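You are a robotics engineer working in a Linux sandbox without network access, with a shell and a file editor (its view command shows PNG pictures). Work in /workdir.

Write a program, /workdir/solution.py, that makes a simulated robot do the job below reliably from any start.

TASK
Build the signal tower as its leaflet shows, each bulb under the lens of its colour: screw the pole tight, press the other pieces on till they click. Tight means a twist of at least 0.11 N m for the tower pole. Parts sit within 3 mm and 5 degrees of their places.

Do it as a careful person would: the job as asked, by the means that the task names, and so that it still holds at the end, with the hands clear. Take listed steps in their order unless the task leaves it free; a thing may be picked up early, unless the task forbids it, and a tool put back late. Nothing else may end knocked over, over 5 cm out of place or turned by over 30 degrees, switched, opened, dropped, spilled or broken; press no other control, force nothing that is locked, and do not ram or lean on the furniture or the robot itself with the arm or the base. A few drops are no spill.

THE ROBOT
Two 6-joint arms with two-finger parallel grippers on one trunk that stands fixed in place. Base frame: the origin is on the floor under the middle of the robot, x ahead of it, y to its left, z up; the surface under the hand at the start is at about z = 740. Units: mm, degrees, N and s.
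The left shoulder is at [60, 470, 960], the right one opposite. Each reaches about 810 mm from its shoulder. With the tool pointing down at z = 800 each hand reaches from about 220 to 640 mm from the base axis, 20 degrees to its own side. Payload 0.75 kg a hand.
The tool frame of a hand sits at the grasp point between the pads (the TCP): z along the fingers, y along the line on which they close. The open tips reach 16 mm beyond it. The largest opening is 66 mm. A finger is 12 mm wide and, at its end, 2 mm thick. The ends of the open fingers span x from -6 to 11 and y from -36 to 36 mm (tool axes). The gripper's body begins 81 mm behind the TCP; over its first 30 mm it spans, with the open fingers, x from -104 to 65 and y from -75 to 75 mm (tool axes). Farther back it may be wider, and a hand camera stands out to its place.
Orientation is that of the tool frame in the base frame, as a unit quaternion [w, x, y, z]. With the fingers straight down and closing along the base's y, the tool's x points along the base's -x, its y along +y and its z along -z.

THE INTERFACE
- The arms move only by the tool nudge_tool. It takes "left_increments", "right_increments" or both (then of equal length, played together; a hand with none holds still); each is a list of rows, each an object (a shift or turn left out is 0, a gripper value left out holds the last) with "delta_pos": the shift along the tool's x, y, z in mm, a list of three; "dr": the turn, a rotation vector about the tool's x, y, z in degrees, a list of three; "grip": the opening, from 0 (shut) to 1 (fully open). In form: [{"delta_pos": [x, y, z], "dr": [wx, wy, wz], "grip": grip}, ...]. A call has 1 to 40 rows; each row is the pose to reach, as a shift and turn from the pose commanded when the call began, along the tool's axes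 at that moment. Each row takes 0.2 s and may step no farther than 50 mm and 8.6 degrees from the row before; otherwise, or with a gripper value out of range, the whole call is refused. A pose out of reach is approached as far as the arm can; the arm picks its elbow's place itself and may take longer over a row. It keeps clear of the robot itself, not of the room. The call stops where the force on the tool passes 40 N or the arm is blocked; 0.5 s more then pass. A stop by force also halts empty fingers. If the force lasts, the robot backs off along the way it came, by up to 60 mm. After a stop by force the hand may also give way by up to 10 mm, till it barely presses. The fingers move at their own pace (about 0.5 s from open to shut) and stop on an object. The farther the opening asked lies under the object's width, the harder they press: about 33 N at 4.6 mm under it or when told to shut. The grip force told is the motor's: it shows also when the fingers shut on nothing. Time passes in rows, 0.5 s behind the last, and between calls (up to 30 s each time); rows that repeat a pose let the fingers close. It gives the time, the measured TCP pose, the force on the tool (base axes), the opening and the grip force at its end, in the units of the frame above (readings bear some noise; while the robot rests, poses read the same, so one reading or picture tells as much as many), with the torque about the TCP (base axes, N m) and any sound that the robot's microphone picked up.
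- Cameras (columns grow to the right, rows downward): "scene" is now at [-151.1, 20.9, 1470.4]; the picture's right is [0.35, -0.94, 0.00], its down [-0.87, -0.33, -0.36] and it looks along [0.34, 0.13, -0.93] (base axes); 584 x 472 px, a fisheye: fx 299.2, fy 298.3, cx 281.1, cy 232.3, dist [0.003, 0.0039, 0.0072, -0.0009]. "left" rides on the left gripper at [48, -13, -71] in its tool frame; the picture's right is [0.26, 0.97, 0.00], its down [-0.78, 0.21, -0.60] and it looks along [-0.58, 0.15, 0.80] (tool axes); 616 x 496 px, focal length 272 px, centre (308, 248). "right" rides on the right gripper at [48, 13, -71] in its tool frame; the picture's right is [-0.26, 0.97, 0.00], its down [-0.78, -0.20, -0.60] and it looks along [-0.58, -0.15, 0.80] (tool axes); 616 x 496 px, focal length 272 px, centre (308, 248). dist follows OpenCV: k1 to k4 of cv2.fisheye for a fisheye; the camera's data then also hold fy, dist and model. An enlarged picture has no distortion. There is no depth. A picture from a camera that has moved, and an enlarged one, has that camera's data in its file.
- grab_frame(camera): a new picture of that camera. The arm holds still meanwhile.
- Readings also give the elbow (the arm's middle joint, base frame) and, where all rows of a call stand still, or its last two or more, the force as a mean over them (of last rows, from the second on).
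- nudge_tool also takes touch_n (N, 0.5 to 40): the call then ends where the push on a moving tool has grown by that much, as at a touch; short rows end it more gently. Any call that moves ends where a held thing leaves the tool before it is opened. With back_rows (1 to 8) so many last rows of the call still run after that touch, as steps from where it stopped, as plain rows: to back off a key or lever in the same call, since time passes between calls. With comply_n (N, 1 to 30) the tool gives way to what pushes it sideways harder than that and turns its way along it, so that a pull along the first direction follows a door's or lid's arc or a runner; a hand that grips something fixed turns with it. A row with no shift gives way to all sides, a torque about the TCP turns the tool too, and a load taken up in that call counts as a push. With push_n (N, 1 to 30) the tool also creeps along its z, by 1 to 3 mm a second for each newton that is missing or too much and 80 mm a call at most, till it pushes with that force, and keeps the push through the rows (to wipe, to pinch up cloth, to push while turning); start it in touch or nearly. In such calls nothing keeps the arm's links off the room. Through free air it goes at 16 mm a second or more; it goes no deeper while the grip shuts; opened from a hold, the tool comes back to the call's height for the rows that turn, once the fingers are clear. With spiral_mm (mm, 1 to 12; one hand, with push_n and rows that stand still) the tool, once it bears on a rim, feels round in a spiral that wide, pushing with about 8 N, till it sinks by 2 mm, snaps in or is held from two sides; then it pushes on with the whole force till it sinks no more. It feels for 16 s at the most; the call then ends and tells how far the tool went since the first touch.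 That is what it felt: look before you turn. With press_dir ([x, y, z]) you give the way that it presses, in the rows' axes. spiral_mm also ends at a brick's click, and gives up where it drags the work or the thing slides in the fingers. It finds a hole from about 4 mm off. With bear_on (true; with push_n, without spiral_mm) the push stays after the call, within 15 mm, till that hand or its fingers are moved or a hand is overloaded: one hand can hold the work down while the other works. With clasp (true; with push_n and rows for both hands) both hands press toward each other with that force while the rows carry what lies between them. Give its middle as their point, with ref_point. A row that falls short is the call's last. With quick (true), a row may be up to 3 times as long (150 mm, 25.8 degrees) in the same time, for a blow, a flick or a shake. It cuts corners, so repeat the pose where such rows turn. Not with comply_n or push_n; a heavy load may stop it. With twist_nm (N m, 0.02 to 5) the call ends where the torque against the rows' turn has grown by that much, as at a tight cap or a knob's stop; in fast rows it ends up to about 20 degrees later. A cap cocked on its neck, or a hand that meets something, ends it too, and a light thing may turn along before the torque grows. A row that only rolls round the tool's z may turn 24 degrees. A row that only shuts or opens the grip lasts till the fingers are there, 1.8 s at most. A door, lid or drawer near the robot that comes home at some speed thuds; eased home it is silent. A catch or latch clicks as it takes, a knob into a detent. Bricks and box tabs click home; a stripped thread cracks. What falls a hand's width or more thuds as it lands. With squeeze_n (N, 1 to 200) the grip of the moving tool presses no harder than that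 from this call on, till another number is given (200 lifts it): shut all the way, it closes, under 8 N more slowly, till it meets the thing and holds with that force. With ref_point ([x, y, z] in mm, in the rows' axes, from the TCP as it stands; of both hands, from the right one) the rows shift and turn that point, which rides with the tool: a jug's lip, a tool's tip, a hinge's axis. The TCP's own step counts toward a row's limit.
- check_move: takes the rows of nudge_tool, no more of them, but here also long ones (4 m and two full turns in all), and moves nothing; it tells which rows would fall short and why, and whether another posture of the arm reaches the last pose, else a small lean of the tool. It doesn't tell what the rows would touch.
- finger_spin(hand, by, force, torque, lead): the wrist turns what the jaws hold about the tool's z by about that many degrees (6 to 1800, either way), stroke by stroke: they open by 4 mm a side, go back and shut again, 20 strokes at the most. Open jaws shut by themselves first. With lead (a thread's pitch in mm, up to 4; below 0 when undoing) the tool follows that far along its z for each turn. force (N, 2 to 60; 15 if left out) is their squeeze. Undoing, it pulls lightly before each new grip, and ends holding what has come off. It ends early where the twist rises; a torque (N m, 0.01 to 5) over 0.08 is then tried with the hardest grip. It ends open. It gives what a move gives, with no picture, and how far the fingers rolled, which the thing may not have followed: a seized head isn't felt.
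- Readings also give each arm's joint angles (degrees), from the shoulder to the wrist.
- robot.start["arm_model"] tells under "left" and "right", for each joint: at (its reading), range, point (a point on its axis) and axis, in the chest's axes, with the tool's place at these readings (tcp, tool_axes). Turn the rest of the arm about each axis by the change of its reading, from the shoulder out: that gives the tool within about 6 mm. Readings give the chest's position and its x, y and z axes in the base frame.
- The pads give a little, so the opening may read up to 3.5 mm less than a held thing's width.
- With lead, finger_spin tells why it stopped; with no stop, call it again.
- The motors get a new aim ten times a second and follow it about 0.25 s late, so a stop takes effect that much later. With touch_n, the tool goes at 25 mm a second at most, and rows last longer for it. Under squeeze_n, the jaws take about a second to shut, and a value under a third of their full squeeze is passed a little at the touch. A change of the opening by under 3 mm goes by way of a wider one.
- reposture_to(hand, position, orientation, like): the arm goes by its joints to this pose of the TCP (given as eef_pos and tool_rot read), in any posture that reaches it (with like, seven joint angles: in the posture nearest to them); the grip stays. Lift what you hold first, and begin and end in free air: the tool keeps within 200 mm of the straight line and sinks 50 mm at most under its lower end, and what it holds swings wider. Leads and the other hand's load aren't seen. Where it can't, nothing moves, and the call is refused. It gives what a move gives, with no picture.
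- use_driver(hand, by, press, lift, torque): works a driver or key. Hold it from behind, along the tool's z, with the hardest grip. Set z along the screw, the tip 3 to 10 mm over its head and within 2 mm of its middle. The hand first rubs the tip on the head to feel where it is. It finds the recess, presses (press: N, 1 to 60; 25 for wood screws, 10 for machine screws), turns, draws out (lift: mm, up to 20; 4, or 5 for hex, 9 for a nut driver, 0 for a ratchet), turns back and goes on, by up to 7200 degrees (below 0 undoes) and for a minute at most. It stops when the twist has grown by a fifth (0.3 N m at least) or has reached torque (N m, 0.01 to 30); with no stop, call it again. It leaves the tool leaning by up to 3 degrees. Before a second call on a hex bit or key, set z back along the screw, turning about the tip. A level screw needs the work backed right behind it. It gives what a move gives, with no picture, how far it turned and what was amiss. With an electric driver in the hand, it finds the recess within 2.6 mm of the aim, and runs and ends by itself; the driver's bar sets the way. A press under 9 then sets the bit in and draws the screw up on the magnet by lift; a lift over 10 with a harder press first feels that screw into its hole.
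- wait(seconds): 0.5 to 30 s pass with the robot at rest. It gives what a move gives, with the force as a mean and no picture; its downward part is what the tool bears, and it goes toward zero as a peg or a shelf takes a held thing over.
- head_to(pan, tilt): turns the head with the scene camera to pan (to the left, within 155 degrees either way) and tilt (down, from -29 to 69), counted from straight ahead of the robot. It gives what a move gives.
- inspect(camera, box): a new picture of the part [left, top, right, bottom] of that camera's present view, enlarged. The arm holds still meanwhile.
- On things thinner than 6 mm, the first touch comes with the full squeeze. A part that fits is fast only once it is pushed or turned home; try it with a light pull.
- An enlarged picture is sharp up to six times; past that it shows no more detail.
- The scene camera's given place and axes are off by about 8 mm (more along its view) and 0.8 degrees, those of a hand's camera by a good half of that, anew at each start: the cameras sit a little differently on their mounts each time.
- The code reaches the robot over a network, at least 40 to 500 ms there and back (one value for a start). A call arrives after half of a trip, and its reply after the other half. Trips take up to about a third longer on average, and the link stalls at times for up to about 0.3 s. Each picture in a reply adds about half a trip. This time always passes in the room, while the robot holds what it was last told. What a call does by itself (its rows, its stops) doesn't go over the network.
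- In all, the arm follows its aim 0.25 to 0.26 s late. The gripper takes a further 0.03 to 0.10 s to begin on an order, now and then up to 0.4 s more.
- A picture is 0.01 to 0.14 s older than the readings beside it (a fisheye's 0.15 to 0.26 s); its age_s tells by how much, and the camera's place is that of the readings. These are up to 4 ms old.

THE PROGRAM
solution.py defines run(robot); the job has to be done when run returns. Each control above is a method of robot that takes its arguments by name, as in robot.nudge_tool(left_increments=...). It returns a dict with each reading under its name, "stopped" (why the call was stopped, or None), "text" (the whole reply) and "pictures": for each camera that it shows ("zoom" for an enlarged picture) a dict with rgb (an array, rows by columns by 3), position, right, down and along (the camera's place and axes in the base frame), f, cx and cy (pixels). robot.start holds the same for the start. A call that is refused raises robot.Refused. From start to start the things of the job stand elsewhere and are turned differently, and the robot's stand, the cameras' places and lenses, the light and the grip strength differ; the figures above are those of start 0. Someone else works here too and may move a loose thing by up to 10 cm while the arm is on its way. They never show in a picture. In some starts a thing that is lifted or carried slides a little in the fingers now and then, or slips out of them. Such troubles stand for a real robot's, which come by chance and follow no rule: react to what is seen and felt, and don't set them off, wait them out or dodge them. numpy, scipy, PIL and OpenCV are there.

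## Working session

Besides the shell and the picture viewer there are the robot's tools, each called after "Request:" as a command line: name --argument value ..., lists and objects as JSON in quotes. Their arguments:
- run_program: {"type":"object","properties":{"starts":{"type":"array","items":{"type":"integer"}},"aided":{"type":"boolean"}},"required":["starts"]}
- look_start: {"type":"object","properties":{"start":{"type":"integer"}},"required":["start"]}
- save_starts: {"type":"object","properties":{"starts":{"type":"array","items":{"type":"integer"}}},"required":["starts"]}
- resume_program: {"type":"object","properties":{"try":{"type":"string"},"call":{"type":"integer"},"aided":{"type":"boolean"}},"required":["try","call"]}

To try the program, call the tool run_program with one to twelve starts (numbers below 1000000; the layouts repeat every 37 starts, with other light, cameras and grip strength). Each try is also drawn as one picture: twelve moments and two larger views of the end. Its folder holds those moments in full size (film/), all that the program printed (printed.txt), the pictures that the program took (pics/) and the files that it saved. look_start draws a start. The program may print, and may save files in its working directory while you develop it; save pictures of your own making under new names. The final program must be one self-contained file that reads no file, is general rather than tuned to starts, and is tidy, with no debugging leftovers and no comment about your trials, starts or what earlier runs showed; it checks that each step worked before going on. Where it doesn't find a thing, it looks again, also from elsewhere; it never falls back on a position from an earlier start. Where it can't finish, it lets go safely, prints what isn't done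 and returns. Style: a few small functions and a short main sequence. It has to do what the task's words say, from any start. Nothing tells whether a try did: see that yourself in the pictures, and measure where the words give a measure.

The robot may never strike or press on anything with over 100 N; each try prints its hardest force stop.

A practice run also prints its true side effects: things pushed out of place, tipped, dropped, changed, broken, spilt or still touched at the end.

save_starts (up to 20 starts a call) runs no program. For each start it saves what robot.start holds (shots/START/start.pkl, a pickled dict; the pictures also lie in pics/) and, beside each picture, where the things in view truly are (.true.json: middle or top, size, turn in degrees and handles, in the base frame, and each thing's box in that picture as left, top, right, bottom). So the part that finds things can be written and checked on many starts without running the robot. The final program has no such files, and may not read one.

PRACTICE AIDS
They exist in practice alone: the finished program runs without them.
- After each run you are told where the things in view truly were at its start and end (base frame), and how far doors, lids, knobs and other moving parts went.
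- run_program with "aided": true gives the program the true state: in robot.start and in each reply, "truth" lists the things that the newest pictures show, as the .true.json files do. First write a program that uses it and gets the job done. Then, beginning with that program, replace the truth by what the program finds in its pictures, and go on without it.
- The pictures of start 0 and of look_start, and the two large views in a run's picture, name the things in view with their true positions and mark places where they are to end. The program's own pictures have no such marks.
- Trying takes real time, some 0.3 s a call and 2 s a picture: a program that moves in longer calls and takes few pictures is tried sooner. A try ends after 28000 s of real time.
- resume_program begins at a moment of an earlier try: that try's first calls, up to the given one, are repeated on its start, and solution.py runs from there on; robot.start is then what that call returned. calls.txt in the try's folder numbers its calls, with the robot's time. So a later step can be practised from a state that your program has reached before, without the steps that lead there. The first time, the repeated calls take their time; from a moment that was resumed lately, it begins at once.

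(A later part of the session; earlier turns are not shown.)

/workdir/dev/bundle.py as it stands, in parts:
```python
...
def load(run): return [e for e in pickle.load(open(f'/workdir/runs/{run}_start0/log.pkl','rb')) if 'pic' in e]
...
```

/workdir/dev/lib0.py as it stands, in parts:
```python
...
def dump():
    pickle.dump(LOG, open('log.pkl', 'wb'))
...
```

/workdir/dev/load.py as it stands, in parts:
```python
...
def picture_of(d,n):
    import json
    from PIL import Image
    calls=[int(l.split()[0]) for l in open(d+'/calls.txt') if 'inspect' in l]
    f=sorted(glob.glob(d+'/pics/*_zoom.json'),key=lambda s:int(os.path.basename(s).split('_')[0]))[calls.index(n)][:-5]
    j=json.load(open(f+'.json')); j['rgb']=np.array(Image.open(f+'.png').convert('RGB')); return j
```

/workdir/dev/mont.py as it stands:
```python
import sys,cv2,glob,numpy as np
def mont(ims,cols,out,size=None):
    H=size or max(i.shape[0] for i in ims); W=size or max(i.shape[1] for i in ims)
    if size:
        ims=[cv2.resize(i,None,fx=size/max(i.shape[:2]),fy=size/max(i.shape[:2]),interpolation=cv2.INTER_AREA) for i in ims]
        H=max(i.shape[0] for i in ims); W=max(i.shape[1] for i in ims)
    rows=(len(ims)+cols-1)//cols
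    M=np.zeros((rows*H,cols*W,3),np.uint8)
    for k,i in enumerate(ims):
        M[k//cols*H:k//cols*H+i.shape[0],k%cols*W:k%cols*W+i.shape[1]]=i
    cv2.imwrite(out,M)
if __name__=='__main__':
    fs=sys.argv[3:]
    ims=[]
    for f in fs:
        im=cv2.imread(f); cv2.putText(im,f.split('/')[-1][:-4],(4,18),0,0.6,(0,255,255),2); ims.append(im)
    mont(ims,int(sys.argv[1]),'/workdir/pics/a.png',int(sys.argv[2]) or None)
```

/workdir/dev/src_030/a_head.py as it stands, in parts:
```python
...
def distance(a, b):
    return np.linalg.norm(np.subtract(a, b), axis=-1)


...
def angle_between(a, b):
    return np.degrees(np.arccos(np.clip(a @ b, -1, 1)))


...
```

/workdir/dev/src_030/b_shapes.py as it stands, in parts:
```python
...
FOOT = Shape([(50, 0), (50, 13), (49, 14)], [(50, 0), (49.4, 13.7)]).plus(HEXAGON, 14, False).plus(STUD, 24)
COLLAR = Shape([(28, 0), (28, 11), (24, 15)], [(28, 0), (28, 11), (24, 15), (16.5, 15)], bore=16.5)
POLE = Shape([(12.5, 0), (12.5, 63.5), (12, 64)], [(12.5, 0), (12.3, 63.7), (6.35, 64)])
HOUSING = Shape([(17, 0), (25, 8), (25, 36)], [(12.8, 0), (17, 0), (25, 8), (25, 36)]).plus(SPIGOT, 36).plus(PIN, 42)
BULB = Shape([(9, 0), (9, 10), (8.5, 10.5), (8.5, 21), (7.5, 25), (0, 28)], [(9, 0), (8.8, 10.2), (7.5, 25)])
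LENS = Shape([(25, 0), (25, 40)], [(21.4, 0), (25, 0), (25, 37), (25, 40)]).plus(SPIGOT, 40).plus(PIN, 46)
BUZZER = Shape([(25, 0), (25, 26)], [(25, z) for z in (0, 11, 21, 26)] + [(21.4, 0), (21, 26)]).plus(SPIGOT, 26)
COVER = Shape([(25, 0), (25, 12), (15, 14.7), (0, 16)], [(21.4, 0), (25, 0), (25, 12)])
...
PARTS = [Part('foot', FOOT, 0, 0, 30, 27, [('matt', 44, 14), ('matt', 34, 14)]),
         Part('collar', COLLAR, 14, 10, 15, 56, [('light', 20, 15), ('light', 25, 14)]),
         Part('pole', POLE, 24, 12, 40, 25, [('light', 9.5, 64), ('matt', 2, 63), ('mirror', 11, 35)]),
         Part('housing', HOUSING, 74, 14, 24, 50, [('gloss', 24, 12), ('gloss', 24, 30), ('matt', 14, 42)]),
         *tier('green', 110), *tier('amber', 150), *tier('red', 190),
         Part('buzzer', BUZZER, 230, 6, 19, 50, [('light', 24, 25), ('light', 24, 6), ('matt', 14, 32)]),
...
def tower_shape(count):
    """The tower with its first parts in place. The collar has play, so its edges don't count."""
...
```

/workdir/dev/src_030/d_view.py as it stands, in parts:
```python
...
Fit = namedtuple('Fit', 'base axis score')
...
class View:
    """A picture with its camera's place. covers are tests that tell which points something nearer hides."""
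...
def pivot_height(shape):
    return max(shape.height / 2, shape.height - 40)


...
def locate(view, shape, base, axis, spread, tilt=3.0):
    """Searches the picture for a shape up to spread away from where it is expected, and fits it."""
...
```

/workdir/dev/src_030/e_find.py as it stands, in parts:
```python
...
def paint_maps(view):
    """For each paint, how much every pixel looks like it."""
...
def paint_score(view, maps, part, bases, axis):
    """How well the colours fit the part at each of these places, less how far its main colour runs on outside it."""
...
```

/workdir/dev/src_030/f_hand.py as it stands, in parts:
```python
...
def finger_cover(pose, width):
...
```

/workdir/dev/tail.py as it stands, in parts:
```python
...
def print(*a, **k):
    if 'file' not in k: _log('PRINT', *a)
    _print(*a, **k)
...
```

```bash
cd /workdir && awk '/MOUNT  cover/{f=1} f' runs/030_start33/log.txt | grep -v "DRIFT\|level_by" | cut -c1-170 | tail -92
```

```text
#450 t936 c114    fit cover sc 0.73 moved [-0.7 -0.7  0.7] tilt 0.4 base [312.4   6.3 744.4] cover(309 -1 740 t0)
#452 t941 c114    settle l n2 miss [-1.9  0.6 -0.3] lag [-2.7 -0.4 -7.6]
#453 t941 c115    fit cover sc 0.70 moved [-0.3 -0.3  0. ] tilt 0.1 base [311.8   6.  744.5] cover(309 -1 740 t0)
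#454 t943 c115    settle l n1 miss [-1.4  1.5 -1.3] lag [-3.8  1.3 -8.4]
#455 t943 c115    fit cover sc 0.70 moved [-0.1  0.3 -0. ] tilt 0.0 base [311.6   6.2 744.5] cover(309 -1 740 t0)
#457 t947 c115    settle l n2 miss [ 1.1 -0.9  1. ] lag [-0.6  0.2 -6.8]
#458 t949 c115    grip l 0 w 48.8 gf 31.6 read [311.3   6.3 764.2]
#459 t950 c115    glide l miss [-1.3  0.4 -4.3] turn [ 0.   0.6 -0.4]
#460 t950 c116    fit cover sc 0.62 moved [-0.2 -0.3  1.7] tilt 0.9 base [313.2   5.2 785.6] cover(311 -2 780 t1)
#460 t950 c116 PUT_ON  left 16
#462 t955 c116    fit cover sc 0.59 moved [-0.2 -0.5 -0.8] tilt 0.2 base [ 412.3   37.5 1042.2] cover(413 32 1036 t0)
#462 t955 c118    fit tower sc 0.68 moved [-1.2 -1.3  0.9] tilt 0.2 base [414.4  34.8 745.8] foot(415 28 740 t0)
#463 t960 c118    settle l n1 miss [-0.3  0.7  2.5] lag [  2.3  -0.9 -10.9]
#464 t960 c118    fit cover sc 0.57 moved [-0.4 -0.5 -0.3] tilt 0.1 base [ 413.4   33.2 1017. ] cover(414 28 1011 t1)
#464 t960 c120    fit tower sc 0.70 moved [ 0.1 -0.4 -0.2] tilt 0.1 base [413.3  34.1 745.6] foot(415 28 740 t0)
#465 t965 c120    settle l n1 miss [-0.   0.2  3.6] lag [ 2.6 -0.1 -6.8]
#466 t965 c121    fit cover sc 0.60 moved [-0.3  0.  -0.1] tilt 0.2 base [ 413.3   33.9 1006.9] cover(414 28 1000 t1)
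#466 t965 c121    fit tower sc 0.74 moved [ 0.1  0.2 -0.1] tilt 0.0 base [413.7  34.1 745.4] foot(415 28 740 t0)
#468 t972 c121    settle l n2 miss [-0.2  0.1  0.1] lag [  2.6  -0.9 -10.9]
#469 t972 c122    fit cover sc 0.59 moved [ 0.  -0.3 -0.5] tilt 0.1 base [ 414.    33.7 1009.9] cover(415 28 1004 t1)
#469 t972 c122    fit tower sc 0.74 moved [ 0.1 -0.2 -0.1] tilt 0.0 base [413.9  33.8 745.3] foot(415 28 740 t0)
#470 t975 c122    !!   ['heard: snap, pop']
#470 t975 c122    press l 0N read [ 415.5   33.2 1020.5] held [ 415.7   32.8 1002.1] F [ 9.  -9.8 13.1] T [0.4, 0.14, -0.03]
#470 t975 c122 PRESS_HOME left 5 -> True cover(415 28 1004 t1) foot(415 28 740 t0)
#471 t976 c122    !!   ['heard: snap']
#472 t978 c122    grip l 1 w 65.8 gf 0.1 read [ 415.    33.9 1018.5]
#473 t980 c122    glide l miss [ 4.9 -6.2  0.9] turn [ 0.4  0.3 -0.4]
#473 t980 c122 MAKE_FAST 
#473 t980 c122 PRESS_FROM_SIDE  housing
#475 t987 c130    fit tower sc 0.39 moved [28.3  3.  10.9] tilt 3.6 base [457.   43.3 751.4] foot(415 28 740 t0)
#476 t997 c130    settle l n1 miss [-1.3 -2.3 -0.6] lag [ 2.2 -0.6 -7.4]
#477 t997 c131    fit tower sc 0.69 moved [-3.1 -2.9  4.9] tilt 2.1 base [440.1  34.5 756.4] foot(415 28 740 t0)
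#478 t1001 c132    settle l n1 miss [-0.7 -0.4 -0. ] lag [ 1.5 -1.1 -7.7]
#479 t1001 c132    fit tower sc 0.65 moved [-1.4  0.7  0.4] tilt 0.3 base [441.3  37.7 755.1] foot(415 28 740 t0)
#480 t1004 c132    settle l n1 miss [0.2 1.9 1.2] lag [ 1.8  0.5 -6.9]
#481 t1004 c133    fit tower sc 0.61 moved [-1.   0.   0.2] tilt 0.1 base [440.2  37.6 755.4] foot(415 28 740 t0)
#484 t1010 c133    settle l n3 miss [-1.   0.8  0.3] lag [-1.2  0.3 -7.1]
#485 t1010 c135    fit tower sc 0.55 moved [-1.2  0.3  0.4] tilt 0.1 base [438.8  37.7 755.8] foot(415 28 740 t0)
#488 t1016 c135    settle l n3 miss [1.6 0.4 3.4] lag [0.7 1.2 1.6]
#488 t1016 c135 PRESS_FAST left 15
#489 t1019 c135    grip l 0 w 49.1 gf 7.6 read [439.3  40.6 848.4]
#490 t1020 c135    press l 3N read [440.3  40.3 847.6] held [437.4  24.  839.6] F [ 2.5 -0.6  2. ] T [-0.14, 0.05, -0.34]
#491 t1022 c135    press l 6N read [440.5  40.1 847.5] held [437.7  23.8 839.5] F [0.  2.2 5.2] T [-0.33, 0.15, -0.22]
#492 t1024 c135    press l 9N read [440.3  39.5 845.8] held [437.6  23.2 837.6] F [ 1.1 -0.3  7. ] T [-0.35, 0.14, -0.17]
#493 t1026 c135    press l 12N read [439.7  38.3 840.7] held [437.   22.2 832.2] F [-0.1 -1.9  8.2] T [-0.2, 0.04, -0.11]
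#495 t1028 c135    grip l 1 w 66.0 gf 0.1 read [438.6  39.3 836.9]
#496 t1031 c135    glide l miss [ 2.6  0.8 -3.3] turn [ 0.6  0.  -0.2]
#496 t1031 c135 PRESS_FROM_SIDE  housing
#498 t1033 c142    fit tower sc 0.33 moved [31.6  3.7 11.9] tilt 4.3 base [462.4  46.7 752.5] foot(415 28 740 t0)
#498 t1033 c142 PRINT Trouble: the foot is not where it was.
#498 t1033 c142 EMPTY_HANDS 
#500 t1043 c142    glide l miss [ 1.7 -0.1 -2.1] turn [ 0.6 -0.2 -0.2]
#502 t1047 c142    glide r miss [ 4.4  4.3 -1.9] turn [-1.3  0.7 -0. ]
#502 t1047 c142 RECOVER 
#508 t1057 c146 found foot(403 24) missing [] suspects []
#508 t1057 c146 PRESS_FROM_SIDE  housing
#510 t1071 c153    fit tower sc 0.45 moved [-14.8  -7.1  -9.5] tilt 1.6 base [402.6  33.6 730.6] foot(415 28 740 t0)
#512 t1082 c153    settle r n2 miss [1.1 1.1 8.5] lag [-0.1  1.8 -2.6]
#513 t1082 c155    fit tower sc 0.52 moved [-2.6 -0.4  0.8] tilt 0.8 base [406.6  34.3 730.9] foot(415 28 740 t0)
#515 t1088 c155    settle r n2 miss [1.  0.3 4.4] lag [2.9 2.1 8.3]
#516 t1088 c156    fit tower sc 0.51 moved [ 1.4 -0.3 -0.4] tilt 0.3 base [406.1  32.9 731. ] foot(415 28 740 t0)
#518 t1092 c156    settle r n2 miss [-0.4  0.1 -4.5] lag [2.2 2.9 0.8]
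#519 t1092 c156    fit tower sc 0.50 moved [ 0.1 -0.   0.1] tilt 0.1 base [406.8  33.  731.2] foot(415 28 740 t0)
#522 t1099 c157    settle r n3 miss [-0.7 -0.6  1. ] lag [-2.8  0.1 -6.9]
#523 t1099 c158    fit tower sc 0.49 moved [-1.6  0.3  1.2] tilt 0.5 base [407.1  34.2 732.5] foot(415 28 740 t0)
#526 t1105 c158    settle r n3 miss [1.  0.7 5.7] lag [ 2.2  2.6 11.1]
#526 t1105 c158 PRESS_FAST right 15
#527 t1108 c158    grip r 0 w 48.4 gf 8.7 read [406.6  30.4 822.4]
#528 t1110 c158    press r 3N read [406.6  30.5 822.3] held [398.7  47.3 809.1] F [-6.  -4.3  4.1] T [0.11, 0.04, -0.08]
#529 t1112 c158    press r 6N read [406.4  31.4 820.1] held [398.6  48.2 806.7] F [-5.  -1.8  6.3] T [0.04, -0.04, -0.17]
#530 t1114 c158    press r 9N read [406.5  31.4 820. ] held [398.7  48.2 806.6] F [-1.2  2.5  7.4] T [0.27, 0.13, 0.12]
#531 t1115 c158    press r 12N read [406.4  31.6 816.7] held [398.7  48.3 803.2] F [3.7 5.8 6.9] T [0.13, 0.1, 0.2]
#533 t1119 c158    grip r 1 w 65.6 gf 0.0 read [406.2  31.6 816.4]
#534 t1122 c158    glide r miss [0.2 1.9 1.9] turn [-0.3 -0.5  0.1]
#534 t1122 c158 PRESS_FROM_SIDE  green lens
#536 t1124 c163    fit tower sc 0.61 moved [-14.8  -9.6  -9.3] tilt 0.9 base [404.8  33.4 730.8] foot(415 28 740 t0)
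#537 t1132 c163    settle r n1 miss [-0.8  1.5  2.3] lag [-1.2  1.3 -4.3]
#538 t1132 c165    fit tower sc 0.58 moved [-1.4 -0.5  0.6] tilt 0.4 base [407.1  34.4 730.6] foot(415 28 740 t0)
#540 t1138 c165    settle r n2 miss [ 0.3  0.8 -1.4] lag [-0.3  2.2 -5.1]
#541 t1138 c166    fit tower sc 0.56 moved [ 0.1 -0.2 -0. ] tilt 0.1 base [407.   33.2 730.5] foot(415 28 740 t0)
#543 t1142 c166    settle r n2 miss [ 0.1 -0.2  0.1] lag [ 0.2  2.7 -6.9]
#544 t1142 c167    fit tower sc 0.52 moved [0.2 0.1 0.2] tilt 0.3 base [407.   32.3 730.7] foot(415 28 740 t0)
#545 t1146 c167    settle r n1 miss [ 0.4  1.  -0.3] lag [ 0.3  2.4 -7.4]
#546 t1146 c167    fit tower sc 0.50 moved [-0.8  0.4  0.2] tilt 0.4 base [407.7  33.8 731. ] foot(415 28 740 t0)
#549 t1151 c167    settle r n3 miss [-0.3 -0.   0.6] lag [-0.7  1.9 -6.3]
#549 t1151 c167 PRESS_FAST right 15
#550 t1153 c167    !!   ['heard: snap']
#550 t1153 c167    grip r 0 w 48.0 gf 8.7 read [407.5  31.3 861.1]
#552 t1157 c167    grip r 1 w 65.5 gf 0.1 read [407.4  31.2 860.9]
#553 t1159 c167    glide r miss [0.9 2.5 2.2] turn [-0.1 -0.5  0.3]
#553 t1159 c167 PRINT The signal tower is built.
#554 t1167 c167 END
```

```bash
cd /workdir && cat dev/plansim.py dev/load.py; python dev/mont.py 2 700 runs/030_start25/find0095.jpg runs/030_start25/fit0085.jpg; head -60 runs/030_start25/log.txt | grep -v "DRIFT\|level_by\|settle\|  fit " | cut -c1-200
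```

```text
exec(open('/workdir/dev/load.py').read())
class FH(Hand):
    def __init__(s,side): s.side=side; s.shoulder=np.array([60,470 if side=='left' else -470,960.]); s.load=None; s.misses=[]; s.error=np.eye(3)
def fake(n):
    b=Bench.__new__(Bench); b.hands=[FH('left'),FH('right')]; b.places=truth_of(n); b.built=1; b.axes=defaultdict(lambda: UP); b.offset=np.zeros(3)
    T=pickle.load(open(f'/workdir/shots/{n}/T.pkl','rb')); f=b.places['foot']
    table=(GRID[...,0]>min(f[0]-220,min(p[0] for p in b.places.values())-40))&(GRID[...,1]>min(f[1]-300,min(p[1] for p in b.places.values())-45))
    L=T.get('signal tower leaflet')
    if L:
        d=(GRID-L['centre'])@turn(L['yaw']*UP); table&=~((np.abs(d[...,0])<210)&(d[...,1]>-96))
    else: table&=GRID[...,0]<max(p[0] for p in b.places.values())+45
    b.room=cv2.distanceTransform(table.astype(np.uint8),cv2.DIST_L2,5)*np.float32(CELL); b.leaflets=leaflet_posts(table)
    return b
def d(pl): return '%s%d/%.0f'%(pl.hand.side[0].upper(),pl.lean,pl.cost) if pl.hand else 'NONE'
if __name__=='__main__':
  for n in map(int,sys.argv[1:]):
    t0=time.time(); b=fake(n); f=b.places['foot']; b.site=choose_site(b); out=[]
    def aside(p,why):
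        c,found=relay_plan(b,p)
        out.append(f'[{why} {p.name} '+(d(found[0])+' %.0f]'%c if found else 'FAIL]'))
        if found: b.places[p.name]=found[1]
    if not foot_is_placed(b):
        for p in in_the_way(b,b.site): aside(p,'way')
        out.append('drag '+d(drag_plan(b)))
    b.places['foot']=b.site
    for p in b.loose:
        if p.name in b.places and distance(b.places[p.name],b.site)<190:
            c=mounting_plan(b,p,b.places[p.name]).cost
            if c>EASY and relay_plan(b,p)[0]<c: aside(p,'near %.0f'%c)
    for p in PARTS[1:]:
        if p.name in b.places:
            pl=mounting_plan(b,p,b.places[p.name])
            if pl.cost>EASY and relay_plan(b,p)[0]<pl.cost-4: aside(p,'relay %.0f'%pl.cost); pl=mounting_plan(b,p,b.places[p.name])
            out.append(d(pl))
        b.built+=1
    print(n,'%.0fs'%(time.time()-t0),f[:2],b.site[:2],np.array([h.radial(b.site) for h in b.hands]).round(),*out,flush=True)
import pickle,sys,glob,os,time
for f in sorted(glob.glob('/workdir/dev/src/*.py')): exec(compile(open(f).read(),f,'exec'))
sys.path.insert(0,'/workdir/dev'); from mont import mont
np.set_printoptions(suppress=True,precision=1,linewidth=220)
TN={'foot':'tower foot','collar':'foot collar','pole':'tower pole','housing':'terminal housing','buzzer':'tower buzzer','cover':'top cover'}
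def truth_of(n):
    T=pickle.load(open(f'/workdir/shots/{n%37}/T.pkl','rb'))
    return {p.name:on_table(T[TN.get(p.name,p.name)]['centre']) for p in PARTS if TN.get(p.name,p.name) in T}
def draw(view, items, scale=1, gamma=0.7):
    im = (255 * (view.rgb[..., ::-1] / 255.) ** gamma).astype(np.uint8)
    im = cv2.resize(im, None, fx=scale, fy=scale, interpolation=cv2.INTER_CUBIC)
    for P, col in items:
        for u, v in (view.pixels(P) + 0.5) * scale - 0.5:
            if abs(u) < 5000 and abs(v) < 5000: cv2.circle(im, (int(u * 16), int(v * 16)), 10, col, -1, cv2.LINE_AA, 4)
    return im
def picture_of(d,n):
    import json
    from PIL import Image
    calls=[int(l.split()[0]) for l in open(d+'/calls.txt') if 'inspect' in l]
    f=sorted(glob.glob(d+'/pics/*_zoom.json'),key=lambda s:int(os.path.basename(s).split('_')[0]))[calls.index(n)][:-5]
    j=json.load(open(f+'.json')); j['rgb']=np.array(Image.open(f+'.png').convert('RGB')); return j
#6 t9 c5 found foot(494 -88) cover(535 66) collar(426 119) pole(337 -260) amber lens(478 -246) amber bulb(322 87) red bulb(420 -5) red lens(336 -135) buzzer(578 -199) green lens(430 201) housing(340 -
#6 t9 c5 SIGHT_TOWER  right 24 45
#8 t21 c7 CHOOSE_SITE  -> [396.  20. 740.]  foot(480 -75 740 t0)
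#8 t21 c7 MOVE_ASIDE  red bulb
#8 t21 c12 PICK  left red bulb R
#20 t53 c13    grip l 0 w 16.3 gf 33.3 read [408.    7.8 763.8]
#21 t55 c13    glide l miss [-0.3 -0.8  4.6] turn [-0.6 -0.2  0.1]
#22 t55 c14 SET_DOWN  left [340. 156. 740.] R
#27 t67 c14    press l 0N read [341.2 157.  777.7] held [339.9 156.8 755.6] F [ 1.2 -0.7  4. ] T [0.25, 0.23, 0.05]
#28 t68 c14    press l 0N read [340.7 157.4 771.8] held [339.4 157.2 749.7] F [-1.3  0.7  4.7] T [0.24, 0.21, 0.08]
#29 t70 c14    press l 0N read [340.6 157.5 764.9] held [339.3 157.4 742.8] F [-0.9  0.8  4.5] T [0.26, 0.21, 0.09]
#30 t71 c14    press l 0N read [342.  156.2 763.2] held [340.8 156.  741.1] F [-3.   3.7 10.9] T [0.37, 0.23, 0.05]
#32 t74 c14    grip l 1 w 65.9 gf 0.2 read [341.3 156.7 761.6]
#33 t76 c14    glide l miss [-1.2  2.  -2. ] turn [ 0.3  0.1 -0.3]
#33 t76 c15 DRAG_FOOT  right lean 4 cost 0.2
#47 t104 c16    grip r 0 w 26.0 gf 32.2 read [481.6 -72.  770.3]
#51 t112 c16    grip r 1 w 66.0 gf 0.0 read [397.3  19.7 773.8]
#52 t114 c16    glide r miss [2.8 5.8 6.2] turn [ 0.5 -0.1  0.2]
#52 t114 c16 SIGHT_TOWER  right 4 35
#54 t116 c20 MOUNT  collar
```

View /workdir/pics/a.png

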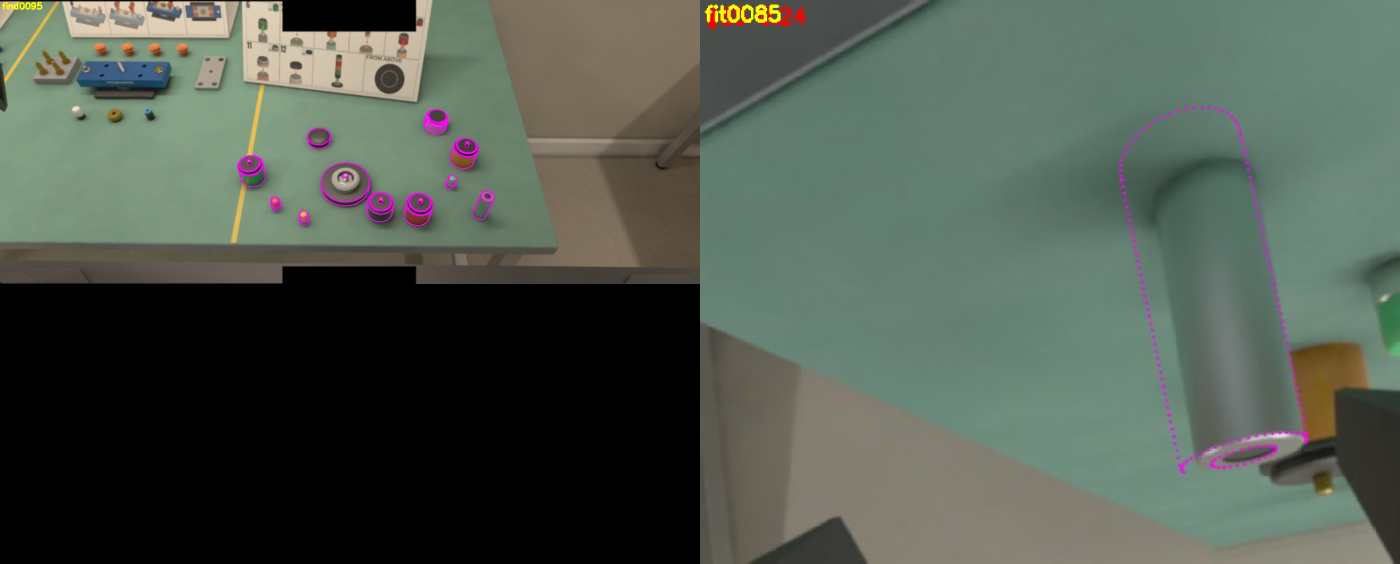

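```bash
cd /workdir && cat > /tmp/low.py <<'E'
exec(open('/workdir/dev/load.py').read())
cv2.setNumThreads(1)
from multiprocessing import Pool
SH={'pole':POLE,'foot':FOOT,'collar':COLLAR,'housing':HOUSING,'bulb':BULB,'lens':LENS,'buzzer':BUZZER,'cover':COVER}
jobs=[]
for d in sorted(glob.glob('/workdir/runs/029_start*')+glob.glob('/workdir/runs/030_start*')):
    for v in pickle.load(open(d+'/views.pkl','rb')):
        if v['spread']>=20 and v['fit'][2]<0.52 and not d.endswith('030_start22'): jobs.append((d,v))
def job(a):
    d,v=a
    view=View(picture_of(d,v['n']),(v['eye'],v['axes']),[finger_cover(v['pose'],v['width'])])
    sh=SH.get(v['name']) or tower_shape(v['built'])
    f0=Fit(*v['fit']); out=[]
    def s(f): return '%.2f (%3.0f t%.1f)'%(f.score,distance(f.base+pivot_height(sh)*f.axis,v['base']+pivot_height(sh)*v['axis']),angle_between(f.axis,v['axis']))
    t=time.time(); f1=locate(view,sh,f0.base,f0.axis,12,3); t1=time.time()-t
    t=time.time(); f2=locate(view,sh,v['base'],v['axis'],v['spread']*1.3,8); t2=time.time()-t
    f3=locate(view,sh,f2.base,f2.axis,12,3)
    return '%s #%d %s sp%d | %s | again %s %.1fs | wide %s %.1fs | then %s'%(d[-11:],v['n'],v['name'],v['spread'],s(f0),s(f1),t1,s(f2),t2,s(f3))
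print(len(jobs))
with Pool(4) as p:
    for r in p.imap(job,jobs): print(r)
E
nproc; python /tmp/low.py
```

```text
2
31
029_start10 #250 bulb sp35 | 0.47 (  3 t0.3) | again 0.47 (  3 t0.4) 1.1s | wide 0.49 (  2 t4.0) 11.7s | then 0.49 (  2 t4.0)
029_start10 #392 bulb sp35 | 0.51 (  3 t0.9) | again 0.53 (  2 t1.9) 0.9s | wide 0.56 (  2 t3.7) 11.7s | then 0.57 (  2 t4.2)
029_start11 #251 housing sp35 | 0.50 ( 13 t0.6) | again 0.50 ( 13 t0.6) 1.5s | wide 0.50 ( 13 t0.6) 16.7s | then 0.50 ( 13 t0.6)
029_start11 #283 bulb sp35 | 0.50 ( 18 t1.3) | again 0.51 ( 18 t1.6) 1.1s | wide 0.53 ( 16 t3.8) 11.7s | then 0.54 ( 18 t4.2)
029_start13 #328 bulb sp35 | 0.52 (  7 t1.2) | again 0.55 (  7 t1.9) 1.1s | wide 0.55 (  7 t2.3) 11.4s | then 0.55 (  7 t2.2)
029_start14 #90 pole sp35 | 0.49 (  5 t1.3) | again 0.50 (  6 t1.4) 1.6s | wide 0.50 (  6 t1.4) 10.0s | then 0.50 (  6 t1.5)
029_start15 #92 pole sp35 | 0.50 (  4 t0.4) | again 0.50 (  4 t0.5) 2.0s | wide 0.51 (  3 t1.3) 15.0s | then 0.51 (  3 t1.3)
029_start15 #529 cover sp35 | 0.06 ( 36 t0.3) | again 0.06 ( 38 t0.6) 2.1s | wide 0.09 ( 70 t2.9) 0.9s | then 0.11 ( 76 t3.4)
029_start16 #106 pole sp35 | 0.51 (  4 t0.5) | again 0.51 (  4 t0.5) 2.4s | wide 0.51 (  4 t0.5) 13.3s | then 0.51 (  4 t0.5)
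029_start16 #276 bulb sp35 | 0.52 (  4 t0.8) | again 0.53 (  4 t2.2) 2.6s | wide 0.52 (  6 t3.8) 13.3s | then 0.53 (  6 t4.1)
029_start17 #469 tower sp40 | 0.46 ( 26 t2.4) | again 0.63 ( 25 t5.6) 9.5s | wide 0.46 ( 26 t2.5) 85.6s | then 0.63 ( 25 t5.6)
029_start18 #225 bulb sp35 | 0.49 (  2 t0.8) | again 0.49 (  2 t0.9) 1.5s | wide 0.51 (  7 t4.3) 12.0s | then 0.52 (  7 t4.3)
029_start20 #495 tower sp40 | 0.45 ( 24 t3.6) | again 0.68 ( 21 t3.3) 7.8s | wide 0.48 ( 21 t6.8) 84.3s | then 0.68 ( 21 t3.4)
030_start23 #206 housing sp35 | 0.51 (  9 t2.3) | again 0.51 (  9 t2.4) 1.8s | wide 0.51 (  9 t2.4) 25.0s | then 0.51 (  9 t2.4)
030_start23 #481 tower sp40 | 0.45 ( 17 t1.8) | again 0.49 ( 17 t1.9) 8.0s | wide 0.59 ( 17 t2.8) 83.6s | then 0.62 ( 17 t2.8)
030_start25 #8 foot sp45 | 0.44 ( 31 t5.3) | again 0.63 ( 31 t6.0) 1.9s | wide 0.43 ( 31 t4.6) 21.6s | then 0.63 ( 31 t6.0)
030_start25 #85 pole sp35 | 0.24 ( 39 t2.1) | again 0.33 ( 38 t3.6) 2.3s | wide 0.57 ( 41 t3.8) 13.5s | then 0.57 ( 41 t3.9)
030_start26 #96 pole sp35 | 0.51 (  5 t1.0) | again 0.51 (  5 t1.2) 3.2s | wide 0.51 (  5 t1.2) 16.6s | then 0.51 (  5 t1.2)
030_start26 #249 bulb sp35 | 0.50 (  5 t0.5) | again 0.50 (  5 t0.8) 1.6s | wide 0.55 (  4 t3.3) 12.5s | then 0.55 (  4 t3.3)
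030_start27 #8 foot sp45 | 0.36 ( 29 t4.9) | again 0.65 ( 29 t5.5) 2.2s | wide 0.42 ( 30 t6.2) 23.6s | then 0.66 ( 29 t5.5)
030_start27 #510 tower sp40 | 0.50 ( 34 t5.5) | again 0.56 ( 33 t5.2) 6.3s | wide 0.50 ( 34 t5.5) 79.8s | then 0.56 ( 33 t5.2)
030_start29 #233 bulb sp35 | 0.48 (  7 t0.8) | again 0.48 (  7 t0.9) 1.5s | wide 0.48 (  9 t2.2) 13.3s | then 0.48 (  8 t2.2)
030_start29 #493 tower sp40 | 0.39 ( 17 t1.0) | again 0.59 ( 17 t1.4) 8.0s | wide 0.40 ( 17 t1.0) 84.1s | then 0.59 ( 17 t1.4)
030_start31 #216 bulb sp35 | 0.48 (  8 t0.7) | again 0.52 (  7 t1.5) 1.7s | wide 0.50 (  7 t2.0) 12.8s | then 0.51 (  7 t2.2)
030_start32 #84 pole sp35 | 0.51 ( 11 t0.4) | again 0.52 ( 10 t1.0) 2.0s | wide 0.52 ( 10 t1.0) 12.0s | then 0.52 ( 10 t1.0)
030_start32 #215 bulb sp35 | 0.50 (  5 t1.2) | again 0.50 (  5 t1.6) 2.7s | wide 0.51 (  5 t1.6) 14.3s | then 0.50 (  5 t1.7)
030_start32 #427 tower sp40 | 0.39 ( 24 t0.6) | again 0.57 ( 23 t0.3) 9.4s | wide 0.39 ( 25 t1.6) 72.3s | then 0.57 ( 23 t0.3)
030_start33 #247 bulb sp35 | 0.51 ( 14 t1.4) | again 0.52 ( 14 t1.8) 0.9s | wide 0.53 ( 14 t3.4) 10.9s | then 0.53 ( 14 t3.7)
030_start33 #475 tower sp40 | 0.39 ( 30 t3.6) | again 0.70 ( 31 t1.9) 8.4s | wide 0.36 ( 33 t3.8) 71.1s | then 0.70 ( 31 t1.9)
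030_start33 #498 tower sp40 | 0.33 ( 34 t4.3) | again 0.71 ( 34 t0.6) 6.4s | wide 0.35 ( 41 t4.2) 58.7s | then 0.71 ( 34 t0.6)
030_start33 #510 tower sp40 | 0.45 ( 19 t1.6) | again 0.57 ( 20 t1.7) 6.3s | wide 0.40 ( 18 t4.4) 47.9s | then 0.56 ( 20 t1.4)
```

```bash
cd /workdir && cat > /tmp/col.py <<'E'
exec(open('/workdir/dev/load.py').read())
cv2.setNumThreads(1)
from multiprocessing import Pool
jobs=[]
for d in sorted(glob.glob('/workdir/runs/029_start*')+glob.glob('/workdir/runs/030_start*')):
    for v in pickle.load(open(d+'/views.pkl','rb')):
        if v['spread']==35 and v['name'] in('housing','bulb','lens','buzzer','cover') and v['fit'][2]>0.4: jobs.append((d,v))
def job(a):
    d,v=a
    view=View(picture_of(d,v['n']),(v['eye'],v['axes']),[finger_cover(v['pose'],v['width'])])
    part=[p for p in PARTS if p.name==v['part']][0]; f=Fit(*v['fit']); maps=paint_maps(view)
    sc={p.name:float(paint_score(view,maps,p,f.base[None],f.axis)[0]) for p in PARTS if p.width==part.width}
    return d[-11:],v['n'],part.name,sc
with Pool(2) as p: R=p.map(job,jobs)
pickle.dump(R,open('/tmp/col.pkl','wb'))
for name in [p.name for p in PARTS[3:]]:
    rows=[r for r in R if r[2]==name]
    own=np.array([r[3][name] for r in rows]); mar=np.array([r[3][name]-max(x for k,x in r[3].items() if k!=name) for r in rows])
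    w=rows[mar.argmin()]
    print(name,len(rows),'own %.2f..%.2f'%(own.min(),own.max()),'margin %.2f %.2f med %.2f'%(np.sort(mar)[0],np.sort(mar)[1],np.median(mar)),w[0],w[1],max((k for k in w[3] if k!=name),key=w[3].get))
E
time python /tmp/col.py
```

```text
housing 23 own 0.31..0.62 margin -0.16 -0.06 med 0.09 030_start28 168 cover
green bulb 24 own 0.58..0.78 margin 0.58 0.60 med 0.68 029_start13 346 amber bulb
green lens 22 own 0.52..0.74 margin 0.23 0.25 med 0.37 029_start13 377 housing
amber bulb 27 own 0.57..0.73 margin 0.57 0.57 med 0.66 029_start12 11 red bulb
amber lens 24 own 0.28..0.77 margin -0.03 0.04 med 0.31 029_start19 10 cover
red bulb 25 own 0.47..0.76 margin 0.48 0.60 med 0.65 029_start20 374 green bulb
red lens 23 own 0.40..0.79 margin 0.16 0.19 med 0.30 030_start26 396 buzzer
buzzer 25 own 0.52..0.80 margin 0.21 0.26 med 0.36 029_start18 437 red lens
cover 23 own 0.65..0.85 margin 0.22 0.25 med 0.39 030_start28 438 housing
real	0m53.708s
user	0m49.473s
sys	0m7.520s
```

```bash
cd /workdir && python - <<'E'
import re,glob,collections
C=collections.defaultdict(collections.Counter)
for d in sorted(glob.glob('runs/029_start*')+glob.glob('runs/030_start*')):
    L=open(d+'/log.txt').read().splitlines(); cur=''; fs=[]
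    for l in L:
        m=re.search(r' MOUNT +(.*)',l)
        if m: cur=m.group(1).strip().split()[-1]
        if 'CENTRE_COLLAR' in l: cur='recollar'
        m=re.search(r'press [lr] (\d+)N',l)
        if m: fs.append(int(m.group(1)))
        if 'fit tower' in l or 'fit foot' in l: fs=[]
        if 'PRESS_HOME' in l: C[cur][(max(fs,default=-1),'-> True' in l)]+=1
for k,c in C.items(): print(k,sorted(c.items()))
E
awk '/PUT_ON/{n++} n==2' runs/030_start23/log.txt | grep -v "DRIFT\|level_by" | head -50 | cut -c1-170
```

```text
collar [((0, True), 24)]
pole [((0, True), 14), ((3, True), 7), ((18, True), 1), ((24, True), 1)]
recollar [((0, True), 21), ((3, True), 2), ((12, False), 2)]
housing [((3, True), 10), ((7, True), 3), ((12, False), 1), ((12, True), 5), ((18, True), 4)]
bulb [((0, True), 22), ((3, True), 37), ((7, True), 6), ((12, True), 1)]
lens [((0, True), 6), ((3, True), 53), ((7, True), 7)]
buzzer [((0, True), 11), ((3, True), 10), ((7, True), 1)]
cover [((0, True), 12), ((3, True), 10)]
#67 t105 c22 PUT_ON  left 0
#69 t109 c23    fit pole sc 0.58 moved [ 0.4 -0.  -0.6] tilt 0.2 base [418.1  27.2 810.8] pole(421 31 806 t1)
#69 t109 c23    fit tower sc 0.62 moved [-2.  -1.2 -0.2] tilt 0.2 base [414.9  27.8 744.4] foot(418 32 740 t0)
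#70 t112 c23    settle l n1 miss [-0.1  0.6  0.7] lag [-0.9  2.4 -7.7]
#71 t112 c23    fit pole sc 0.60 moved [ 0.5 -0.3 -0.9] tilt 1.5 base [414.6  27.8 790.8] pole(418 32 787 t1)
#71 t112 c24    fit tower sc 0.61 moved [ 0.7 -0.4 -0.5] tilt 0.8 base [415.2  27.8 743.9] foot(418 32 740 t0)
#72 t115 c24    settle l n1 miss [ 0.3 -1.   3.8] lag [-0.7  1.3 -3.7]
#73 t115 c24    fit pole sc 0.60 moved [ 0.   0.3 -0.3] tilt 0.1 base [415.9  29.  778.8] pole(418 33 775 t1)
#73 t115 c24    fit tower sc 0.62 moved [ 0.2  0.5 -0.1] tilt 0.5 base [416.4  27.8 743.8] foot(418 32 740 t0)
#74 t118 c25    settle l n1 miss [-0.3  0.4 -0.6] lag [-1.1  1.4 -4.3]
#75 t118 c25    fit pole sc 0.61 moved [-0.8  0.7  1. ] tilt 1.5 base [416.9  28.1 784.4] pole(419 32 780 t1)
#75 t118 c25    fit tower sc 0.63 moved [0.1 0.1 0.2] tilt 0.4 base [417.   28.3 744. ] foot(418 32 740 t0)
#78 t126 c25    settle l n3 miss [0.7 0.1 1.2] lag [-0.3  1.7 -4.4]
#79 t126 c26    fit pole sc 0.60 moved [0.2 0.  0.1] tilt 0.2 base [416.7  28.3 781.9] pole(419 32 777 t3)
#79 t126 c26    fit tower sc 0.65 moved [ 0.3 -0.1  0.1] tilt 0.4 base [417.6  28.3 744.2] foot(418 32 740 t0)
#82 t133 c26    settle l n3 miss [-0.   0.1 -0.1] lag [-1.6  2.2 -7.1]
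#83 t133 c27    fit pole sc 0.61 moved [ 0.1  0.3 -0.2] tilt 0.2 base [418.3  28.5 783. ] pole(421 32 778 t3)
#83 t133 c27    fit tower sc 0.65 moved [-0.2  0.  -0.1] tilt 0.4 base [417.9  28.3 744.1] foot(418 32 740 t0)
#84 t136 c27    press l 0N read [416.4  28.9 819.1] held [416.8  28.6 775.9] F [-11.3  10.9   3.9] T [-0.06, -0.36, 0.05]
#84 t136 c27 PRESS_HOME left 0 -> True pole(421 32 778 t3) foot(418 32 740 t0)
#86 t138 c27    grip l 1 w 65.8 gf 0.1 read [416.9  29.4 817.9]
#87 t140 c27    glide l miss [-0.5 -1.4  4.6] turn [-0.7 -0.4  0.1]
#87 t140 c27 SCREW_TIGHT 
#87 t140 c27 SIGHT_TOWER  left 0 20
#89 t141 c28    fit tower sc 0.56 moved [ 2.6 -0.2  4.2] tilt 2.3 base [420.8  28.  744.3] foot(418 32 740 t0)
#91 t147 c29    settle l n2 miss [-0.1 -0.5  0.1] lag [-0.9  1.9 -7.7]
#92 t147 c29    fit pole sc 0.66 moved [-1.2  0.3  4.8] tilt 0.7 base [415.2  28.4 775.5] pole(418 32 771 t0)
#92 t147 c30    fit tower sc 0.60 moved [-0.8 -0.2  0.7] tilt 0.7 base [415.2  28.3 743.9] foot(418 32 740 t0)
#92 t147 c30 SEAT_MISS left pole 3.500 -> [-0.2  0.4  7.6] pole(418 32 771 t0) foot(418 32 740 t0)
#93 t150 c30    settle l n1 miss [-0.7  0.4  0.2] lag [-1.8  2.5 -7.4]
#94 t150 c30    fit pole sc 0.63 moved [-1.4  1.  -0.2] tilt 1.5 base [415.4  27.9 775.3] pole(418 32 771 t0)
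#94 t150 c30    fit tower sc 0.74 moved [-1.2  0.7  0.1] tilt 0.7 base [415.2  28.  744. ] foot(418 32 740 t0)
#94 t150 c30 SEAT_MISS left pole 7.608 -> [ 0.5 -0.3  7.3] pole(418 32 771 t0) foot(418 32 740 t0)
#96 t155 c30    settle l n2 miss [-0.1 -0.5  1.8] lag [-1.5  1.6 -4.2]
#97 t155 c31    fit pole sc 0.62 moved [0.2 0.  0. ] tilt 0.9 base [415.1  28.4 775.4] pole(418 32 771 t0)
#97 t155 c31    fit tower sc 0.65 moved [ 1.1 -0.1 -0.5] tilt 0.8 base [415.3  28.5 743.5] foot(418 32 740 t0)
#97 t155 c31 SEAT_MISS left pole 7.332 -> [-0.7 -0.2  7.9] pole(418 32 771 t0) foot(418 32 740 t0)
#98 t158 c31    roll l -152 -> -150 lag -0.7 read [414.1  30.1 816.6] F [-2.4  2.6  3.1] T [0.04, 0.07, -0.02]
#99 t160 c31    grip l 0 w 23.6 gf 30.1 read [415.3  30.5 816.4]
#100 t161 c31    press l 10N read [415.2  30.3 816.1] held [415.6  31.7 774.2] F [ 10.  -12.8  13.5] T [0.13, 0.2, -0.08]
#101 t166 c31    roll l 270 -> 120 lag 1.0 read [410.   28.3 814.9] F [-7.2  4.6  8.6] T [-0.32, -0.32, 0.06]
#102 t167 c31    press l 0N read [410.1  28.5 815.1] held [409.3  28.9 773.2] F [ 0.3 -3.6  4.3] T [0.27, 0.13, -0.07]
#103 t169 c31    grip l 0.65 w 42.7 gf 0.1 read [413.5  30.8 814.5]
#104 t172 c31    roll l -270 -> -150 lag -0.6 read [414.5  30.6 814.2] F [ 6.8 -7.8  2. ] T [0.2, 0.18, -0.04]
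#105 t173 c31    grip l 0 w 23.4 gf 30.0 read [413.   29.8 814.4]
#106 t175 c31    press l 10N read [412.8  29.7 814.2] held [413.   31.  772.3] F [-9.1 10.   8.2] T [-0.37, -0.3, 0.06]
#107 t179 c31    roll l 270 -> 120 lag 0.8 read [411.7  29.2 812.5] F [ 5.4 -6.6 11.7] T [-0.2, -0.19, 0.05]
#108 t181 c31    press l 0N read [411.8  29.3 812.7] held [411.1  29.7 770.7] F [ 5.3 -9.5  4.7] T [0.27, 0.24, 0.04]
#109 t182 c31    grip l 0.65 w 42.5 gf 0.1 read [413.2  30.3 812. ]
#110 t186 c31    roll l -270 -> -150 lag -0.1 read [413.6  31.3 811.4] F [ 2.6 -2.3 -0.1] T [-0.07, 0.02, -0.01]
```

```bash
cd /workdir && for f in runs/029_start*/log.txt runs/030_start*/log.txt; do awk -v f=$f '/MOUNT  pole/{p=1} /SCREW_TIGHT/{p=0} p&&/press . 18N/{print f}' $f; done; awk '/MOUNT  pole/{p=1} /SCREW_TIGHT/{p=0} p' runs/029_start13/log.txt | grep -v "DRIFT\|level_by" | tail -3 | cut -c1-170
```

```text
runs/029_start10/log.txt
runs/030_start22/log.txt
#148 t303 c56 PRESS_HOME left 0 -> True pole(382 -8 777 t3) foot(380 -10 740 t0)
#150 t305 c56    grip l 1 w 65.1 gf 0.1 read [383.3  -4.7 815.2]
#151 t307 c56    glide l miss [ 2.7 -6.3  6.5] turn [-0.8  0.   0. ]
```

```bash
cd /workdir && awk '/MOUNT  pole/{p=1} /SCREW_TIGHT/{p=0} p' runs/029_start10/log.txt | grep -v "DRIFT\|level_by" | tail -32 | cut -c1-170;  awk '/SCREW_TIGHT/{p=1} p' runs/029_start10/log.txt | grep -v "DRIFT\|level_by" | head -8 | cut -c1-170
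```

```text
#92 t194 c41    settle r n1 miss [-2.1 -2.   0.3] lag [-2.7 -3.5 -8.2]
#93 t194 c42    fit pole sc 0.57 moved [ 0.4 -0.5  0.4] tilt 0.1 base [ 393.4 -171.2  738.5] pole(395 -172 740 t0)
#94 t196 c42    settle r n1 miss [ 0.1 -1.   0. ] lag [-1.6 -3.9 -7.8]
#95 t197 c42    grip r 0 w 23.4 gf 33.1 read [ 393.3 -170.6  781.6]
#96 t199 c42    glide r miss [-0.1 -1.2 -0.9] turn [-0.1 -0.2 -0.1]
#97 t199 c42    fit pole sc 0.64 moved [-0.7  0.2  1.3] tilt 0.8 base [ 392.6 -170.4  774.8] pole(394 -171 776 t0)
#97 t199 c42 PUT_ON  right 0
#99 t202 c43    fit pole sc 0.63 moved [-0.5  0.  -1.1] tilt 0.1 base [386.3  11.6 801. ] pole(388 9 804 t1)
#99 t202 c44    fit tower sc 0.55 moved [ 0.9 -0.6 -0. ] tilt 0.1 base [385.5  12.9 737.7] foot(388 9 740 t0)
#101 t208 c44    settle r n2 miss [-0.8  0.3 -0.1] lag [-1.9 -0.9 -7. ]
#102 t208 c44    fit pole sc 0.61 moved [-0.7 -0.1 -0.1] tilt 0.1 base [385.6  12.4 785.6] pole(388 10 789 t0)
#102 t208 c45    fit tower sc 0.55 moved [ 0.7 -0.1 -0.4] tilt 0.7 base [386.   12.5 737.3] foot(388 9 740 t0)
#104 t214 c45    settle r n2 miss [-1.2  2.   3.7] lag [-2.9  1.4 -2.7]
#105 t214 c45    fit pole sc 0.63 moved [-0.9  0.1 -0.2] tilt 0.2 base [387.2  10.9 772.4] pole(389 9 775 t1)
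#105 t214 c45    fit tower sc 0.56 moved [-0.4 -0.3  0.1] tilt 0.6 base [386.4  12.5 737.3] foot(388 9 740 t0)
#108 t221 c45    settle r n3 miss [1.6 1.2 3.1] lag [-1.3  0.9 -1.6]
#109 t221 c46    fit pole sc 0.58 moved [-1.  -0.2 -0. ] tilt 0.3 base [384.2  11.5 773.2] pole(387 9 776 t2)
#109 t221 c46    fit tower sc 0.56 moved [0.  0.1 0.1] tilt 0.3 base [387.   13.2 737.4] foot(388 9 740 t0)
#112 t229 c46    settle r n3 miss [0.3 1.  4.1] lag [-2.1  0.8 -1.1]
#113 t229 c47    fit pole sc 0.62 moved [-0.8 -0.3 -0.3] tilt 0.1 base [386.1  11.8 772. ] pole(388 10 775 t2)
#113 t229 c47    fit tower sc 0.56 moved [ 0.1 -0.1  0. ] tilt 0.4 base [387.4  13.1 737.5] foot(388 9 740 t0)
#116 t237 c47    settle r n3 miss [-0.6 -0.4 -2.3] lag [-3.1 -0.1 -5.5]
#117 t237 c48    fit pole sc 0.60 moved [-0.8 -0.1 -0.3] tilt 0.2 base [387.7  14.  778.5] pole(389 12 781 t2)
#117 t237 c48    fit tower sc 0.57 moved [ 0.4  0.2 -0. ] tilt 0.5 base [388.1  13.5 737.5] foot(388 9 740 t0)
#118 t239 c48    press r 0N read [388.5  15.1 815.9] held [389.3  15.5 772.9] F [3.2 5.2 8.7] T [-0.36, 0.29, 0.03]
#119 t240 c48    press r 3N read [388.6  15.2 815.8] held [389.4  15.6 772.8] F [-4.2 -6.5  8.5] T [0.06, 0.0, -0.01]
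#120 t242 c48    press r 7N read [389.4  16.  815.3] held [390.3  16.5 772.3] F [10.3 16.2 15. ] T [-0.39, 0.16, 0.03]
#121 t243 c48    press r 12N read [389.4  16.  815. ] held [390.3  16.5 772. ] F [-4.6 -8.7 12.9] T [0.25, -0.25, 0.02]
#122 t244 c48    press r 18N read [387.8  12.8 807.1] held [388.2  12.7 764.1] F [ 3.6  4.5 20.1] T [0.04, -0.15, 0.01]
#122 t244 c48 PRESS_HOME right 0 -> True pole(389 12 781 t2) foot(388 9 740 t0)
#124 t247 c48    grip r 1 w 66.0 gf 0.1 read [388.1  12.9 808.1]
#125 t249 c48    glide r miss [4.6 5.6 3.3] turn [ 0.2 -0.1 -0.2]
#125 t249 c48 SCREW_TIGHT 
#125 t249 c48 SIGHT_TOWER  left 0 20
#128 t260 c49    fit tower sc 0.61 moved [ 3.1 -7.5  0.1] tilt 1.1 base [388.6   6.  740.1] foot(388 9 740 t0)
#129 t263 c49    settle l n1 miss [0.7 0.6 3.1] lag [-0.7  2.5 -6.7]
#130 t263 c50    fit pole sc 0.72 moved [-0.1  1.   4.5] tilt 0.5 base [386.    6.6 771.8] pole(388 9 771 t0)
#130 t263 c50    fit tower sc 0.64 moved [0.6 0.9 0.3] tilt 1.1 base [386.2   6.6 740. ] foot(388 9 740 t0)
#130 t263 c50 SEAT_MISS left pole 3.500 -> [-0.8 -0.1  7.7] pole(388 9 771 t0) foot(388 9 740 t0)
#131 t267 c50    settle l n1 miss [ 0.7 -1.   2.9] lag [-0.3  1.6 -3.4]
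```

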